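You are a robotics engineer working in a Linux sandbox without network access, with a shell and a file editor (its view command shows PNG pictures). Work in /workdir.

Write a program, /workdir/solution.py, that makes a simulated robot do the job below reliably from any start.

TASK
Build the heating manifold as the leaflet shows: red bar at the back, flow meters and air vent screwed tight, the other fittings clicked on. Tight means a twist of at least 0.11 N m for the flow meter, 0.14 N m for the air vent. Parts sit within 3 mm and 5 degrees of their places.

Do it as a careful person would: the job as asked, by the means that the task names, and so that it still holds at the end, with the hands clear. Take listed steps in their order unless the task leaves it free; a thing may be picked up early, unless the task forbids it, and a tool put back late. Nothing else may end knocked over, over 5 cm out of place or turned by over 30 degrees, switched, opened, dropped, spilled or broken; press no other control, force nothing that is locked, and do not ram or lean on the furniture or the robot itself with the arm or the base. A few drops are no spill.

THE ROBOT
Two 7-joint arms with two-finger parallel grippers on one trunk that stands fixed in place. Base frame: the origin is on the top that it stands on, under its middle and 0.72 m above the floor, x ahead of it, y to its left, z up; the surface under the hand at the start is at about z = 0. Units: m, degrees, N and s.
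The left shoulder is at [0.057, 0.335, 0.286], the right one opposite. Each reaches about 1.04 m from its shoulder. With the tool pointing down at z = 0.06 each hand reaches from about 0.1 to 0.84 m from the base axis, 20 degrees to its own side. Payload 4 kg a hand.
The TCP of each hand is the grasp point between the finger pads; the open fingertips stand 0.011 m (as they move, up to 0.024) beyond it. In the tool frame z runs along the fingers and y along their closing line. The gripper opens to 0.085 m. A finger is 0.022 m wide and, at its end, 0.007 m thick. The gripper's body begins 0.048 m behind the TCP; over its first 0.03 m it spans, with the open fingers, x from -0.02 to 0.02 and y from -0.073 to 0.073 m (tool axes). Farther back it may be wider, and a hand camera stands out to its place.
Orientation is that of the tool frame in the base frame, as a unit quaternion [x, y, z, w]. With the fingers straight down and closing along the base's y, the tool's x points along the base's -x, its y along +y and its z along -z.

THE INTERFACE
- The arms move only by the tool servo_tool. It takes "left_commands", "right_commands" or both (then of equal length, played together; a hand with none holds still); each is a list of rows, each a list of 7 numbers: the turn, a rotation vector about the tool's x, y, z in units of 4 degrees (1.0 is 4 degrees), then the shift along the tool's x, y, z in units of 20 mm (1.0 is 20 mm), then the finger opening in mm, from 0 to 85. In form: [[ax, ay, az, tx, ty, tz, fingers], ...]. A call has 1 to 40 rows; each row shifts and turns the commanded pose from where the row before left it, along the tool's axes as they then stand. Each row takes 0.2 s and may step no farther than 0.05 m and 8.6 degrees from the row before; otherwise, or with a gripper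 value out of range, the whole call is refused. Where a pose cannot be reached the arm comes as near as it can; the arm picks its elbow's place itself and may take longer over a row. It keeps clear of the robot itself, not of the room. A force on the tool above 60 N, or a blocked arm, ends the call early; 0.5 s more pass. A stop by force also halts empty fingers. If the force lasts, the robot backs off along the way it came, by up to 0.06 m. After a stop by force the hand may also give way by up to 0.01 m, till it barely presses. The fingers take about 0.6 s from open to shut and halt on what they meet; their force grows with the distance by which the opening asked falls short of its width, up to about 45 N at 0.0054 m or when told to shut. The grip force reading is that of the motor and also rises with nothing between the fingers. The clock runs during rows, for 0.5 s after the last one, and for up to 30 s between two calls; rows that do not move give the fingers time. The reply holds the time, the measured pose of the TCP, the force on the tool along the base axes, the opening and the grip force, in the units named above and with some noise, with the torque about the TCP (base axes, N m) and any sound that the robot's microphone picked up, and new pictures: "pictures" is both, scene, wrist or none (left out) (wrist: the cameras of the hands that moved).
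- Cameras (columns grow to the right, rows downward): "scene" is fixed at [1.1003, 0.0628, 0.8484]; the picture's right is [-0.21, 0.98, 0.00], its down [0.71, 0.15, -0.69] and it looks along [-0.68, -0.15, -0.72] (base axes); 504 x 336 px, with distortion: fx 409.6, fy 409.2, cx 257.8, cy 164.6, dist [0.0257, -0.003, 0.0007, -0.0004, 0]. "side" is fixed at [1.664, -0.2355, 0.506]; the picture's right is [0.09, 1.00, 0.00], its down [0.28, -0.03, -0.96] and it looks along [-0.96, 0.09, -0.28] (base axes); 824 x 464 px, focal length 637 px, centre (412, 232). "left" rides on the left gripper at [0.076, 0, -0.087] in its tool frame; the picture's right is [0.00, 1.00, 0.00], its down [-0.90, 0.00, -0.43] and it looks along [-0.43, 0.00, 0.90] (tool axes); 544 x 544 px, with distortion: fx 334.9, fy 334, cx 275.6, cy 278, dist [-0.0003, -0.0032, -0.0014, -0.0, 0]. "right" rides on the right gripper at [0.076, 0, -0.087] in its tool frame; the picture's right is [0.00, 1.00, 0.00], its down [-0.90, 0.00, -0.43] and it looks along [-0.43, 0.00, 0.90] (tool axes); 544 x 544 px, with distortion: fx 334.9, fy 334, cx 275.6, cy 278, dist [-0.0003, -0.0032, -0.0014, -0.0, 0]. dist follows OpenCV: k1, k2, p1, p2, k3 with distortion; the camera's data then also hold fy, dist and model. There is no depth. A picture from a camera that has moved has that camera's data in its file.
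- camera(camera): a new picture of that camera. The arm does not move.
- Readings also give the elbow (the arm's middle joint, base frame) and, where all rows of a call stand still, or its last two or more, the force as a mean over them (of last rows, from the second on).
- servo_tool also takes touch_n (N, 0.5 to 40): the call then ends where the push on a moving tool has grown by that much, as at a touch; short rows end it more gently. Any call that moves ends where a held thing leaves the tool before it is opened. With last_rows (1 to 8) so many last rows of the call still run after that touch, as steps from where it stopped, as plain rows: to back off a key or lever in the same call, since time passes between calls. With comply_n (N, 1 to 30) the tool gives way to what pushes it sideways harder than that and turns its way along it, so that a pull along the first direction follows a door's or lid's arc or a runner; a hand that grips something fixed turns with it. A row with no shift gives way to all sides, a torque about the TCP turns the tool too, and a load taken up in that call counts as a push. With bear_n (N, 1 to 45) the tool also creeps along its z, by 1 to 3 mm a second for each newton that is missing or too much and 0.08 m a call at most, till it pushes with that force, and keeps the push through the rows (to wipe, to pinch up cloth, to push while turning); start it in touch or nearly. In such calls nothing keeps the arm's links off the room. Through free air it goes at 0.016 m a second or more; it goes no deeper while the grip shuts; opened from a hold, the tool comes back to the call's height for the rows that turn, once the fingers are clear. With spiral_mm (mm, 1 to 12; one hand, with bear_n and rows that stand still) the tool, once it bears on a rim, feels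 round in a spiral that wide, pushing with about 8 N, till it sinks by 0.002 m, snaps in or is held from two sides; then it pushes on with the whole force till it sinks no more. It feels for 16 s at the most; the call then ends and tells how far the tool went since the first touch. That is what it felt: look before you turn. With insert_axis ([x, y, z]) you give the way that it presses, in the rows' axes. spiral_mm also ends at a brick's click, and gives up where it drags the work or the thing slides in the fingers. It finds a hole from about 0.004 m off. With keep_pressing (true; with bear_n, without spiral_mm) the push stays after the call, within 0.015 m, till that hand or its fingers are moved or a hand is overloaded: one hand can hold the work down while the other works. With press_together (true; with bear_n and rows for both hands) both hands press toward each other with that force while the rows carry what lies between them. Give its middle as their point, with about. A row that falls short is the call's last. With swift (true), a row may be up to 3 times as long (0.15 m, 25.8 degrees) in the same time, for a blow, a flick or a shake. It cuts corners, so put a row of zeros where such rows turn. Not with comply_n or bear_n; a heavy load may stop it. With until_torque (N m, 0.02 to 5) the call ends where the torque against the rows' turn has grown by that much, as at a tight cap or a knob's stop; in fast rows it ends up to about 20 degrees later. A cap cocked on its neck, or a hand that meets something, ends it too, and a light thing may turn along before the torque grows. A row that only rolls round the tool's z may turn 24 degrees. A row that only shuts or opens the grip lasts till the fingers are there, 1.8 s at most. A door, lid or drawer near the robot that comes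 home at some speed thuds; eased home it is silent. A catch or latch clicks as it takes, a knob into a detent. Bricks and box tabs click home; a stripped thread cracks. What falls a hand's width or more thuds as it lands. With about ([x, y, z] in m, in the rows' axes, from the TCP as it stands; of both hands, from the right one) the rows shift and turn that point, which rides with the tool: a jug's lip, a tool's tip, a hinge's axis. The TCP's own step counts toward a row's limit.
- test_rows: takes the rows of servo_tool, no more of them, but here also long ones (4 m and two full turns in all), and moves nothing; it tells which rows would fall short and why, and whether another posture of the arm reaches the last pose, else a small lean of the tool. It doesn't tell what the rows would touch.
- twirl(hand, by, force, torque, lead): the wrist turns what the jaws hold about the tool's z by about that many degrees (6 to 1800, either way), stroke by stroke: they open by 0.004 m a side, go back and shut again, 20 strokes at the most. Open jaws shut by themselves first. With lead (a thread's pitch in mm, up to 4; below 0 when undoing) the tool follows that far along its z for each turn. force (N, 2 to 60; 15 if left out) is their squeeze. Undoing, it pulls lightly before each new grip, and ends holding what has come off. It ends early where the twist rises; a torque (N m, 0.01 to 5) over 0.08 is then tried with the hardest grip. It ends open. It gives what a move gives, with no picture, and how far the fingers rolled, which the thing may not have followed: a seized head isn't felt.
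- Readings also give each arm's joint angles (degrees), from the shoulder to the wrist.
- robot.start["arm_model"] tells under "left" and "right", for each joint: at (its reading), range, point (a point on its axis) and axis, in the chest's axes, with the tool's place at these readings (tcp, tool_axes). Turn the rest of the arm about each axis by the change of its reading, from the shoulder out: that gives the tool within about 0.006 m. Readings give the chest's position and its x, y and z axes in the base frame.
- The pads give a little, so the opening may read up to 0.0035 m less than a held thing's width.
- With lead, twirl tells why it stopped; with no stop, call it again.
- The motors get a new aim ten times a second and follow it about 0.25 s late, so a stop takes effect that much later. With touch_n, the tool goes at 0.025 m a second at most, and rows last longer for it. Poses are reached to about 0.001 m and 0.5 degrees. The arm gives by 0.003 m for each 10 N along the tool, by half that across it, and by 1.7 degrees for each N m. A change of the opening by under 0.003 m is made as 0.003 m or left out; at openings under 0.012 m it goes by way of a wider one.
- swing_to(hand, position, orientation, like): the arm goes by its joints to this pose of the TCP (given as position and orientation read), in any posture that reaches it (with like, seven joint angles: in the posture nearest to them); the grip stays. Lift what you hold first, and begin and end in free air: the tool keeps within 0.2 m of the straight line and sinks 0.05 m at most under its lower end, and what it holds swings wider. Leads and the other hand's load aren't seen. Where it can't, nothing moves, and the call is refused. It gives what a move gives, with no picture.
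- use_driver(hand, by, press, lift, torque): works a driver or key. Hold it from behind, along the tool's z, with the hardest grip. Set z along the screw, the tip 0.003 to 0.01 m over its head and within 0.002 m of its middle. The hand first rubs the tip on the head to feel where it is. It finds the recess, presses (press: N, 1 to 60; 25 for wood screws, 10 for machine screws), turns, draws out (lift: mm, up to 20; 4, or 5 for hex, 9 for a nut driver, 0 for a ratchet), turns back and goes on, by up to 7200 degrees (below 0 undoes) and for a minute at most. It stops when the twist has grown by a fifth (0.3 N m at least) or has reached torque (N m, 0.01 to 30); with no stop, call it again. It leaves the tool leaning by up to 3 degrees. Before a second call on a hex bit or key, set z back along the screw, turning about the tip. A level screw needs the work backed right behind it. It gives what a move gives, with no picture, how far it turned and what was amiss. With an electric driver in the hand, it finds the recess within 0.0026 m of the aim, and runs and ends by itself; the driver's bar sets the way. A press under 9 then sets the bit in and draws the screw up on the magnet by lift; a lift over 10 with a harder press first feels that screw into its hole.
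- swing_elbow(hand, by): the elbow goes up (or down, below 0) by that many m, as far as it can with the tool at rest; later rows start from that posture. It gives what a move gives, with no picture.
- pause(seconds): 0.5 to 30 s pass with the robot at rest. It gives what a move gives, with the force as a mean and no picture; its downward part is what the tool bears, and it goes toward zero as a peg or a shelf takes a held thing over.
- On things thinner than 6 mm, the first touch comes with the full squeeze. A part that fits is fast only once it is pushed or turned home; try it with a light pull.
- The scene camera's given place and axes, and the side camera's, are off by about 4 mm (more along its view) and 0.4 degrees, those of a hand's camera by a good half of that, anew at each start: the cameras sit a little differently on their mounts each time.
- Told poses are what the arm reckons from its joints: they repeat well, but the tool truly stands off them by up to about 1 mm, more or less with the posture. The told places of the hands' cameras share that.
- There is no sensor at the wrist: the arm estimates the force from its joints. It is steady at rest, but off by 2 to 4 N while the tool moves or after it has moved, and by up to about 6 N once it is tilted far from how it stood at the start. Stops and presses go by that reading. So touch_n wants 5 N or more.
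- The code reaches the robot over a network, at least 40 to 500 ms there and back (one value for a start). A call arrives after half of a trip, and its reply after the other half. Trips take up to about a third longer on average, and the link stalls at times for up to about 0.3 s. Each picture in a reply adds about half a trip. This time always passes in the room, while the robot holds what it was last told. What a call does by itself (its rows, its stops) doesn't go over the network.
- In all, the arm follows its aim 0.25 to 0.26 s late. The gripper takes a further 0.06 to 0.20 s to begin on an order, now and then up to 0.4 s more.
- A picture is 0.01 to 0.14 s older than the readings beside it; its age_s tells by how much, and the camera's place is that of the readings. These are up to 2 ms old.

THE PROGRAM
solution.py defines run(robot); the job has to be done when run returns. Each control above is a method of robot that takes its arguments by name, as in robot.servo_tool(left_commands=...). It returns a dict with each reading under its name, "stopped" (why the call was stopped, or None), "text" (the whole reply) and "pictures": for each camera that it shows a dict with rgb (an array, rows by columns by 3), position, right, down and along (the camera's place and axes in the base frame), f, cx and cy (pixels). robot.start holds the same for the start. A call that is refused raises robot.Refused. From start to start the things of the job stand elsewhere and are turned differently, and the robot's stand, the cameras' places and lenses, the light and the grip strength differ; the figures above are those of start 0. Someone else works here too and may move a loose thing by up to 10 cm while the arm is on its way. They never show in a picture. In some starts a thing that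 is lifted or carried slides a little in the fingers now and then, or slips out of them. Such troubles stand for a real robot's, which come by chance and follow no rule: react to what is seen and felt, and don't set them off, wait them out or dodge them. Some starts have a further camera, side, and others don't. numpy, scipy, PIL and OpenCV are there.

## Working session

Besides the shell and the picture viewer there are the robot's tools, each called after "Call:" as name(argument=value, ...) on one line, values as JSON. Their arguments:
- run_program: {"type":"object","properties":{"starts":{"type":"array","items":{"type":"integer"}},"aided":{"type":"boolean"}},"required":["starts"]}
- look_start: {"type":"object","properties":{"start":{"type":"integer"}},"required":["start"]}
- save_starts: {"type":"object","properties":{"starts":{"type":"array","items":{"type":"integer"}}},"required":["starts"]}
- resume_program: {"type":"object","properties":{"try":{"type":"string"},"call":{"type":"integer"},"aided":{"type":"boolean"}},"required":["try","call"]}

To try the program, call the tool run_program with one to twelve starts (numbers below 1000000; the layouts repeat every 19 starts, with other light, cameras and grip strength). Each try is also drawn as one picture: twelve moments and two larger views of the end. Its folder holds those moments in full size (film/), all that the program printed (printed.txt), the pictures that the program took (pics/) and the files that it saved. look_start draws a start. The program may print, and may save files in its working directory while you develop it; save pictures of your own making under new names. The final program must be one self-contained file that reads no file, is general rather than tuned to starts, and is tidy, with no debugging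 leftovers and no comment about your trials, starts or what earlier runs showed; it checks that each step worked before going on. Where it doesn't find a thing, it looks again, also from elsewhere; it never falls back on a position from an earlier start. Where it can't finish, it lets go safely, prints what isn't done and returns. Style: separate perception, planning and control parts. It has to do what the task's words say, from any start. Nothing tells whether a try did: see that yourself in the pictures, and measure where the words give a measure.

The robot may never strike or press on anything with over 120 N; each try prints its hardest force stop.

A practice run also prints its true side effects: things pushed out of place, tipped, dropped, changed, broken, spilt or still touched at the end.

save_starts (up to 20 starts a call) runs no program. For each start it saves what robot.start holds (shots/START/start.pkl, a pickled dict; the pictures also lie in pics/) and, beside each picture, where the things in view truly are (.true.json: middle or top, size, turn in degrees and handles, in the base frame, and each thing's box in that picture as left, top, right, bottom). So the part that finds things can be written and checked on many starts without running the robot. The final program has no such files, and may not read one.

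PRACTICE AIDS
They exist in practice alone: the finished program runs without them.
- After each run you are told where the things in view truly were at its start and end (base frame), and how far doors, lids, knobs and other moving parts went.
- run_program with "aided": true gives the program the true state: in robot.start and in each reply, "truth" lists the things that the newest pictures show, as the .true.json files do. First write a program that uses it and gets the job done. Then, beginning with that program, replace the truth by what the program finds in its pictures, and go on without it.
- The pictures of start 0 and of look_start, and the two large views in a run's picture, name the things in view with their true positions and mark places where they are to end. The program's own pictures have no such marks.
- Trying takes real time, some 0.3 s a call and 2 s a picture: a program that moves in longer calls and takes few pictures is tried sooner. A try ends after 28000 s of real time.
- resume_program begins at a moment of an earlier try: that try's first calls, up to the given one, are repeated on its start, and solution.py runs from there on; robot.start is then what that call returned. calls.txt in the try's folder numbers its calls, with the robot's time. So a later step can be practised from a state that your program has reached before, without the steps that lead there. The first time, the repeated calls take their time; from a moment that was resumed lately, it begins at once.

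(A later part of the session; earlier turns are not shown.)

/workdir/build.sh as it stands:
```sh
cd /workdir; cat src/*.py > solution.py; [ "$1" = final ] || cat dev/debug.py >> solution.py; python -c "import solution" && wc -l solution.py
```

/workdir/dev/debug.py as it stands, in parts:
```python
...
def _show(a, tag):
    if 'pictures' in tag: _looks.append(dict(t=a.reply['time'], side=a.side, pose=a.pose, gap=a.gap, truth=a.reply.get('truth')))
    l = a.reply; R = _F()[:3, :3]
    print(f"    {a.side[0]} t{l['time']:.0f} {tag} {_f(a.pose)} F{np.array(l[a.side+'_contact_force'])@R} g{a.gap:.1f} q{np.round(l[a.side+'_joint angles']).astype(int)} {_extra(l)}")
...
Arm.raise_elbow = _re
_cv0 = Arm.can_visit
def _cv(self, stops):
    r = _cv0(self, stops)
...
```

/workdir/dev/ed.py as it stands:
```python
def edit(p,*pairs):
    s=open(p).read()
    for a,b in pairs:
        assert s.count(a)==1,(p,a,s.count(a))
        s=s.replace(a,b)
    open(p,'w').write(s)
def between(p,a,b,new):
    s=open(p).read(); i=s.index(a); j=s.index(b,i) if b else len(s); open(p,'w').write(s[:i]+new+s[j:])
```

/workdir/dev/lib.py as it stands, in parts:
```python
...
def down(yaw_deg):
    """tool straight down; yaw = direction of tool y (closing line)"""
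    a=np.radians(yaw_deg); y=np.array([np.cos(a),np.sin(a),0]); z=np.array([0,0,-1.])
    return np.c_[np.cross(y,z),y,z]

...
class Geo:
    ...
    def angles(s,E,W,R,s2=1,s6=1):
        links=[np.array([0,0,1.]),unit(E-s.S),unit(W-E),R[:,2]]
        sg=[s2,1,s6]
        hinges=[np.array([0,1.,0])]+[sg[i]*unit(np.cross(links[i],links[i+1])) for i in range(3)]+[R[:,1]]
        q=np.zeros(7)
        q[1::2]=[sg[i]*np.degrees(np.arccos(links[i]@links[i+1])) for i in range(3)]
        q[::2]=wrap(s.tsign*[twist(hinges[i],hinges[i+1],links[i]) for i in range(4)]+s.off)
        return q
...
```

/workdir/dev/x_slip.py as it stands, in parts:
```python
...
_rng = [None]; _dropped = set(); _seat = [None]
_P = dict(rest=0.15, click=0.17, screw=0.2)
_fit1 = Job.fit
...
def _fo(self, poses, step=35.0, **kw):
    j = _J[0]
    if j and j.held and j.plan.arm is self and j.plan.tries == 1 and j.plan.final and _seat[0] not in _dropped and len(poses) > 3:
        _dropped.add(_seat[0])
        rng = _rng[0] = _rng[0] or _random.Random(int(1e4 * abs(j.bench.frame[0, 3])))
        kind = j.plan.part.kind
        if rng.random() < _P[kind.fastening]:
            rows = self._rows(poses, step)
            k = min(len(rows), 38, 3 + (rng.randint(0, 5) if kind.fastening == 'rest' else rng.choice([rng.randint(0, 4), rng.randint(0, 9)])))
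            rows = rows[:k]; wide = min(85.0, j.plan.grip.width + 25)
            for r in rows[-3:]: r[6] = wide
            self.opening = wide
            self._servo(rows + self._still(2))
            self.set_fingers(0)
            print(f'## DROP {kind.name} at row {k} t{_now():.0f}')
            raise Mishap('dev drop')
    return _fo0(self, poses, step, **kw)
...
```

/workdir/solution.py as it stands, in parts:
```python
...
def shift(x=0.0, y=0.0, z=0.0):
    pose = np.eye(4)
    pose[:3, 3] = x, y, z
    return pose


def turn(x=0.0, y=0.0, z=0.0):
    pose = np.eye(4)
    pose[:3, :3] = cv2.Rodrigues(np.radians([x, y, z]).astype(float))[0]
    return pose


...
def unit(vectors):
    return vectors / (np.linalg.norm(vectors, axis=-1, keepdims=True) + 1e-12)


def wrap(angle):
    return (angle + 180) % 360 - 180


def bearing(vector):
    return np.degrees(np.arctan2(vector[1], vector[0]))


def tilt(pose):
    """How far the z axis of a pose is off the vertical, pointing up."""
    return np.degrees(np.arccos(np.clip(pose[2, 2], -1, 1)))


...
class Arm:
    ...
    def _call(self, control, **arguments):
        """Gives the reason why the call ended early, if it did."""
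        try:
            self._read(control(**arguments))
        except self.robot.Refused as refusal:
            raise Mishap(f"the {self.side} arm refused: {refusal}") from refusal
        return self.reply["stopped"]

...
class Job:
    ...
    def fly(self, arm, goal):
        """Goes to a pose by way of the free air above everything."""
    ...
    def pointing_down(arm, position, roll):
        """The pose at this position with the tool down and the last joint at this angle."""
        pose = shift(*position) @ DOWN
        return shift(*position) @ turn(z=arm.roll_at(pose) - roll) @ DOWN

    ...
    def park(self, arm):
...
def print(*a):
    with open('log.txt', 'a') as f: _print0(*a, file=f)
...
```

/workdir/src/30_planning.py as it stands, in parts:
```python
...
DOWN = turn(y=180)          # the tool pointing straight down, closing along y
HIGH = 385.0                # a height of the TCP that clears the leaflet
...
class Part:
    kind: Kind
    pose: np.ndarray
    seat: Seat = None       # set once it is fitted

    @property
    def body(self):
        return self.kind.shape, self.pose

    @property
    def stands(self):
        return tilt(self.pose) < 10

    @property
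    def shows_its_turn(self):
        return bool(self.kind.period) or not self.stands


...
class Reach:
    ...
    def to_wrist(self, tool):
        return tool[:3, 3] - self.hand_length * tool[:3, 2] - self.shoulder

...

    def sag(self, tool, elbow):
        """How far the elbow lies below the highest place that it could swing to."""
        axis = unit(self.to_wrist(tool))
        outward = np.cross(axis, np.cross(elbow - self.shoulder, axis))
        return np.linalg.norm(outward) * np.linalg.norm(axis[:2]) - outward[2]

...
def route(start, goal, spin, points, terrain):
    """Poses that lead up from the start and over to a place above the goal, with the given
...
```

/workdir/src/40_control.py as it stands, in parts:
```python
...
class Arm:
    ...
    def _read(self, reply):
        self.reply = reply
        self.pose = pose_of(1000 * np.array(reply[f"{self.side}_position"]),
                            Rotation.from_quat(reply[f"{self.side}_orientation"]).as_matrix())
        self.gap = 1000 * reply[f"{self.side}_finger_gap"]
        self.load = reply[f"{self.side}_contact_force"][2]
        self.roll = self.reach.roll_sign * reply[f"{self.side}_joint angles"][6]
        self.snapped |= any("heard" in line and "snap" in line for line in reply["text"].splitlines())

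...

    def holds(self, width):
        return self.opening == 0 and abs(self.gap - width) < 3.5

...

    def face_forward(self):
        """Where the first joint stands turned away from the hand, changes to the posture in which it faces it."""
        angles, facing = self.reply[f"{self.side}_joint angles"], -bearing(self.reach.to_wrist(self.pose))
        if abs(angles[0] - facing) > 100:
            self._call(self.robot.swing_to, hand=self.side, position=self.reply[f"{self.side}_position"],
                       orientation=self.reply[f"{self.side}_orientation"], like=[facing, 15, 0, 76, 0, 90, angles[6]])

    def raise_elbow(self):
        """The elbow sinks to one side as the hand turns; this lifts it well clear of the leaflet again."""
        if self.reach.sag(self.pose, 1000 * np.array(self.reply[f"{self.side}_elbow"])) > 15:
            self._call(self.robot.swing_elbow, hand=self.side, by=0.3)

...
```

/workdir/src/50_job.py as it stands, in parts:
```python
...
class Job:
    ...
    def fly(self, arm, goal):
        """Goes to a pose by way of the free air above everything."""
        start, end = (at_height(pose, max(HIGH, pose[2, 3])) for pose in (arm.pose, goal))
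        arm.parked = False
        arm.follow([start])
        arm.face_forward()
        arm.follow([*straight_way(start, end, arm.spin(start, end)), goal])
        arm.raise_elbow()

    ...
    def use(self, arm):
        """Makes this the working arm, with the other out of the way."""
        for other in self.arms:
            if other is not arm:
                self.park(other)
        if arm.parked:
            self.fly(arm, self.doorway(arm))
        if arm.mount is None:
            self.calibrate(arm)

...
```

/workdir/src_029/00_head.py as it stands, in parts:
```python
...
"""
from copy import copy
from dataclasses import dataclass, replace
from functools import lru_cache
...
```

View /workdir/runs/030_start93/film.png

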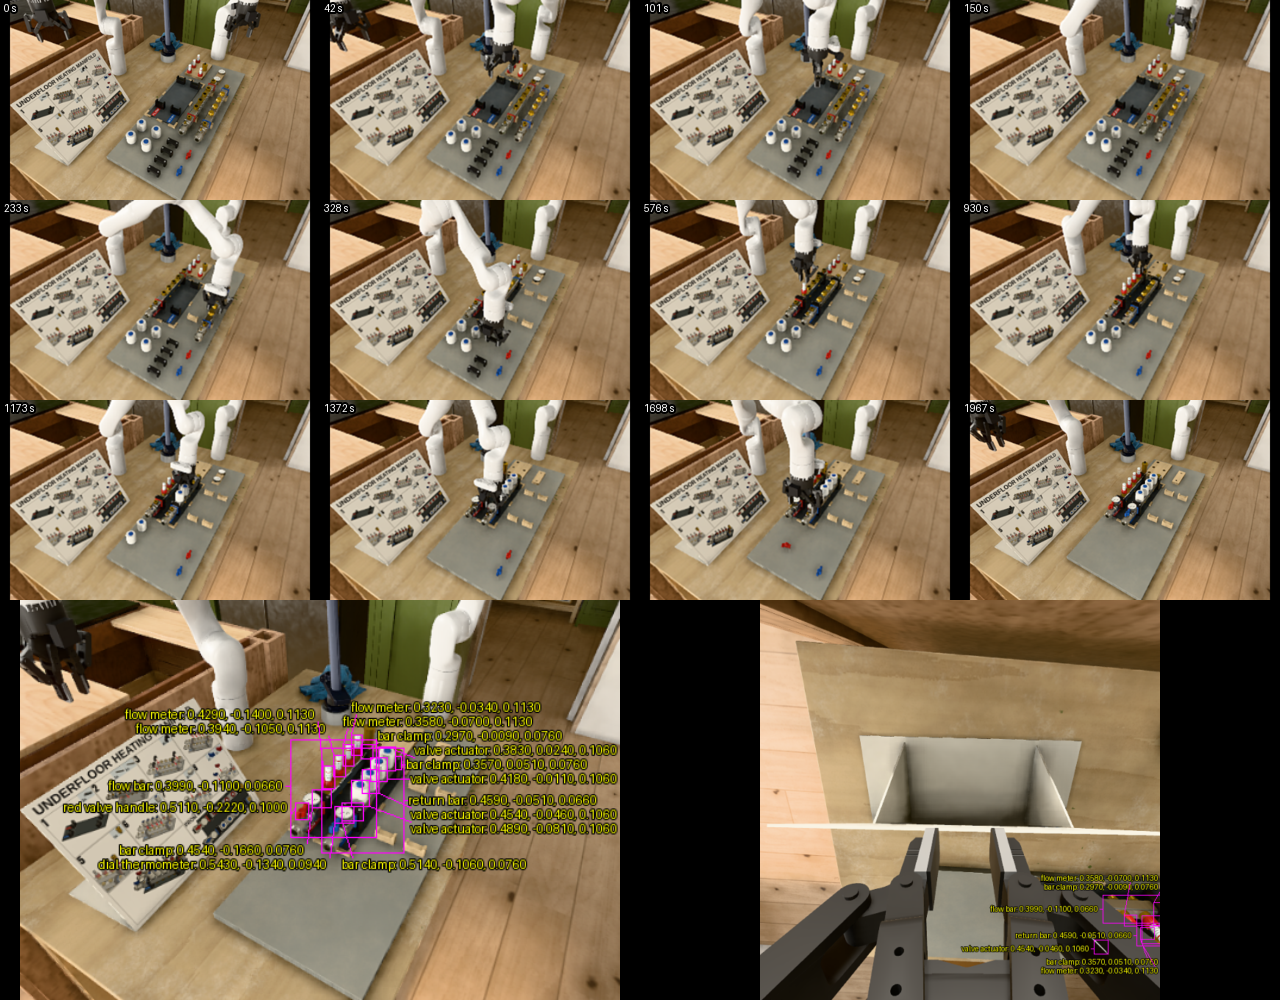

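```bash
cd /workdir && cp -r src src_030 && python - <<'EOF'
exec(open('dev/ed.py').read())
between('src/30_planning.py', 'def straight_way(', 'def route(', '''def lean_and_yaw(tool):
    """How the tool leans, as a level rotation vector, and how it would be turned if it pointed straight down."""
    lean = unit(np.cross(DOWN[:3, 2], tool[:3, 2])) * (180 - tilt(tool))
    return lean, bearing((turn(*-lean) @ tool)[:, 1]) - 90


def straight_way(start, goal, spin):
    """Poses from start to goal that take both the TCP and the wrist along a line, turning by about the spin."""
    (lean, yaw), (last_lean, last_yaw) = lean_and_yaw(start), lean_and_yaw(goal)
    move, sway, spin = (goal - start)[:3, 3], last_lean - lean, spin + wrap(last_yaw - yaw - spin)
    count = int(max(np.linalg.norm(move[:2]) / 20, abs(spin) / 7, np.linalg.norm(sway) / 4)) + 1
    return [shift(*start[:3, 3] + share * move) @ turn(*lean + share * sway) @ turn(z=yaw + share * spin) @ DOWN
            for share in np.linspace(0, 1, count + 1)]


''')
EOF
sh build.sh final; python - <<'EOF'
import numpy as np, solution as S
rng=np.random.default_rng(0); worst=0
for i in range(300):
    a,b=[S.shift(*rng.uniform(-300,300,3))@S.turn(*rng.uniform(-45,45,2)*(i%3>0),0)@S.turn(z=rng.uniform(-180,180))@S.DOWN for _ in range(2)]
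    w=S.straight_way(a,b,rng.uniform(-300,300)); worst=max(worst,np.abs(w[0]-a).max(),np.abs(w[-1]-b).max())
print(worst)
EOF
cat >> solution.py <<'EOF'


def run(robot):
    job = Job(robot)
    def show(arm, tag): print(tag, arm.side, round(arm.reply["time"], 1), np.round(arm.reply[f"{arm.side}_joint angles"]).astype(int), arm.pose[:3, 3].round(), arm.reply["stopped"])
    def swing(arm, like):
        try:
            arm._call(robot.swing_to, hand=arm.side, position=arm.reply[f"{arm.side}_position"], orientation=arm.reply[f"{arm.side}_orientation"], like=like); show(arm, "ok")
        except Mishap as m: print("NO", m)
    for arm in job.arms: job.park(arm)
    for arm in job.arms:
        s = np.sign(arm.reach.shoulder[1])
        for pos in (None, (500, 150 * s, HIGH), (680, 200 * s, HIGH), (400, 100 * s, HIGH + 100)):
            if pos: job.fly(arm, job.pointing_down(arm, pos, 20))
            show(arm, "at")
            for side in (1, -1):
                q = list(arm.reply[f"{arm.side}_joint angles"]); facing = -bearing(arm.reach.to_wrist(arm.pose))
                swing(arm, [facing, q[1], 20 * side, q[3], 160 * side, -abs(q[5]), wrap(q[6] + 180)])
                q = list(arm.reply[f"{arm.side}_joint angles"])
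                swing(arm, [facing, 15, 0, 76, 0, 90, wrap(q[6] + 180 * (q[5] < 0))])
        job.park(arm)
EOF
```

```text
1702 solution.py
7.29679607489694e-12
```

Call:
run_program(starts=[0], aided=true)

```text
start 0: the program crashed; ended at 118 s after 17 calls; force stops 0; side effects: none; picture: runs/031_start0/film.png
truly, at the start (base frame, m): flow bar middle [0.447, 0.009, 0.056], turned 135.0 degrees; return bar middle [0.498, 0.06, 0.056], turned 135.0 degrees; bar clamp middle [0.608, -0.17, 0.031], turned 135.0 degrees; bar clamp middle [0.642, -0.204, 0.031], turned 135.0 degrees; bar clamp middle [0.676, -0.238, 0.031], turned 135.0 degrees; bar clamp middle [0.71, -0.272, 0.031], turned 135.0 degrees; flow meter middle [0.152, 0.067, 0.052], turned 135.0 degrees; valve actuator middle [0.494, -0.277, 0.044], turned 135.0 degrees; flow meter middle [0.108, 0.111, 0.052], turned 135.0 degrees; valve actuator middle [0.547, -0.33, 0.044], turned 135.0 degrees; flow meter middle [0.064, 0.155, 0.052], turned 135.0 degrees; valve actuator middle [0.547, -0.224, 0.044], turned 135.0 degrees; flow meter middle [0.2, 0.115, 0.052], turned 135.0 degrees; valve actuator middle [0.6, -0.277, 0.044], turned 135.0 degrees; dial thermometer middle [0.265, 0.187, 0.033], turned 135.0 degrees; red valve handle middle [0.675, -0.124, 0.028], turned 135.0 degrees
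truly, at the end (base frame, m): flow bar middle [0.447, 0.009, 0.056], turned 135.0 degrees; return bar middle [0.498, 0.06, 0.056], turned 135.0 degrees; bar clamp middle [0.608, -0.17, 0.031], turned 135.0 degrees; bar clamp middle [0.642, -0.204, 0.031], turned 135.0 degrees; bar clamp middle [0.676, -0.238, 0.031], turned 135.0 degrees; bar clamp middle [0.71, -0.272, 0.031], turned 135.0 degrees; flow meter middle [0.152, 0.067, 0.052], turned 135.0 degrees; valve actuator middle [0.494, -0.277, 0.044], turned 135.0 degrees; flow meter middle [0.108, 0.111, 0.052], turned 135.0 degrees; valve actuator middle [0.547, -0.33, 0.044], turned 135.0 degrees; flow meter middle [0.064, 0.155, 0.052], turned 135.0 degrees; valve actuator middle [0.547, -0.224, 0.044], turned 135.0 degrees; flow meter middle [0.2, 0.115, 0.052], turned 135.0 degrees; valve actuator middle [0.6, -0.277, 0.044], turned 135.0 degrees; dial thermometer middle [0.265, 0.187, 0.033], turned 135.0 degrees; red valve handle middle [0.675, -0.124, 0.028], turned 135.0 degrees
at left 6.8 [-72  20 -46  74  14  92 101] [377. 605. 385.] None
ok left 28.9 [-22  15  26  76 174 -90 -59] [377. 605. 384.] None
ok left 44.1 [-41  14   0  76   0  90 114] [377. 605. 384.] None
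ok left 61.4 [ -53   15  -16   75 -176  -90  -70] [377. 604. 384.] None
ok left 74.0 [-41  14   0  76   0  90 114] [377. 605. 384.] None
at left 81.3 [ 13  24 -15  63   6  94  15] [498. 150. 385.] None
NO the left arm refused: it found no way there; nothing moved
ok left 83.4 [29 22 12 64 -4 94 23] [498. 150. 385.] None
ok left 97.7 [  11   24  -19   63 -172  -94 -166] [498. 149. 385.] None
ok left 113.6 [30 22 14 64 -5 94 24] [498. 150. 384.] None
Traceback (most recent call last):
  File "solution.py", line 1716, in run
    if pos: job.fly(arm, job.pointing_down(arm, pos, 20))
            ~~~~~~~^^^^^^^^^^^^^^^^^^^^^^^^^^^^^^^^^^^^^^
  File "solution.py", line 1254, in fly
    arm.follow([*straight_way(start, end, arm.spin(start, end)), goal])
    ~~~~~~~~~~^^^^^^^^^^^^^^^^^^^^^^^^^^^^^^^^^^^^^^^^^^^^^^^^^^^^^^^^^
  File "solution.py", line 1154, in follow
    raise Mishap(f"the {self.side} arm fell short of its aim")
<run_path>.Mishap: the left arm fell short of its aim
```

```bash
cd /workdir && python - <<'EOF'
exec(open('dev/ed.py').read())
between('src/40_control.py', '    def face_forward(', '    def raise_elbow(', '''    def untwist(self):
        """Changes to the plain posture. Where the robot finds no way there, the present one has to do."""
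        if self.twisted:
            roll = wrap(self.angles[6] + 180 * (self.angles[5] < 0))
            with suppress(Mishap):
                self._call(self.robot.swing_to, hand=self.side, position=self.reply[f"{self.side}_position"],
                           orientation=self.reply[f"{self.side}_orientation"],
                           like=[self.reach.facing(self.pose), 15, 0, 76, 0, 90, roll])

''')
edit('src/40_control.py', ('''        self.roll = self.reach.roll_sign * reply[f"{self.side}_joint angles"][6]
''', '''        self.angles = reply[f"{self.side}_joint angles"]
        self.roll = self.reach.roll_sign * self.angles[6]
'''), ('''    def holds(self, width):
''', '''    @property
    def twisted(self):
        """Whether the first joint stands turned away from the hand, or the wrist is bent backward."""
        return abs(self.angles[0] - self.reach.facing(self.pose)) > 100 or self.angles[5] < 0

    def holds(self, width):
'''))
edit('src/30_planning.py', ('''    def sag(self, tool, elbow):
''', '''    def facing(self, tool):
        """The angle of the first joint at which the arm faces the wrist."""
        return -bearing(self.to_wrist(tool))

    def sag(self, tool, elbow):
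'''))
edit('src/00_head.py', ('from copy import copy\n', 'from contextlib import suppress\nfrom copy import copy\n'))
edit('src/50_job.py', ('arm.face_forward()', 'arm.untwist()'), ('''        """Makes this the working arm, with the other out of the way."""
        for other in self.arms:
            if other is not arm:
''', '''        """Makes this the working arm, in its plain posture and with the other out of the way."""
        for other in self.arms:
            if other is not arm or other.twisted:
'''))
edit('dev/debug.py', ('''_cv0 = Arm.can_visit
''', '''_ut0 = Arm.untwist
def _ut(self):
    t = self.twisted; _ut0(self)
    if t: _show(self, f"untwist {self.twisted}")
Arm.untwist = _ut
_cv0 = Arm.can_visit
'''))
EOF
sed -i 's/^_P = dict(rest=0.15, click=0.17, screw=0.2)/_P = dict(rest=0.15, click=0.17, screw=0.17)/; s/if rng.random() < _P\[kind.fastening\]:/if rng.random() < (0.35 if "handle" in kind.name else _P[kind.fastening]):/' dev/x_slip.py
sh build.sh; cat dev/x_slip.py >> solution.py; python -c "import solution"; cp -r src src_032; cat dev/drops.py | head -40
```

```text
1855 solution.py
import sys,glob,re,collections
tot=collections.Counter()
for f in sorted(glob.glob(f'/workdir/runs/{sys.argv[1]}_*/log.txt')):
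    L=open(f).read().splitlines(); name=f.split('/')[-2][4:]
    blocks=[]; cur=None
    for l in L:
        if l.startswith('=='):
            seat=re.sub(r' t[\d.]+ real.*','',l[3:])
            if cur is None or cur['seat']!=seat: cur=dict(seat=seat,t=l.split()[-3],ev=[],drop=False,ok=True); blocks.append(cur)
        elif cur is None: continue
        elif l.startswith('## DROP'): cur['drop']=True; cur['ev'].append('DROP'+l.split()[-2])
        elif l.startswith('## GIVEUP'): cur['ok']=False
        elif l.startswith('Trouble') and 'dev drop' not in l:
            m=l[9:].rstrip('.'); m=re.sub(r'the (flow meter|air vent|bar clamp|valve actuator|dial thermometer|\w+ valve handle|\w+ bar)','X',m)
            cur['ev'].append({'X cannot be reached':'unreach','X is nowhere to be seen':'unseen','X is not where it was':'notthere','X keeps falling over':'keepsfalling','the fingers missed X':'missed','the fingers met something beside X':'met'}.get(m,m[:60]))
        elif l.startswith('  PLAN'): cur['ev'].append('P')
        elif l.startswith('Traceback'): cur['ev'].append('TRACEBACK')
    for b in blocks:
        if b['drop'] or not b['ok'] or len(b['ev'])>1:
            ev=[]; 
            for e in b['ev']:
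                if ev and ev[-1][0]==e: ev[-1][1]+=1
                else: ev.append([e,1])
            print(name,b['t'],'OK  ' if b['ok'] else 'FAIL',b['seat'].split(' at')[0],'|',' '.join(e+(f'*{n}' if n>1 else '') for e,n in ev)[:150])
            if b['drop']: tot[b['seat'].split(' at')[0],b['ok']]+=1
print(sorted(tot.items()))
```

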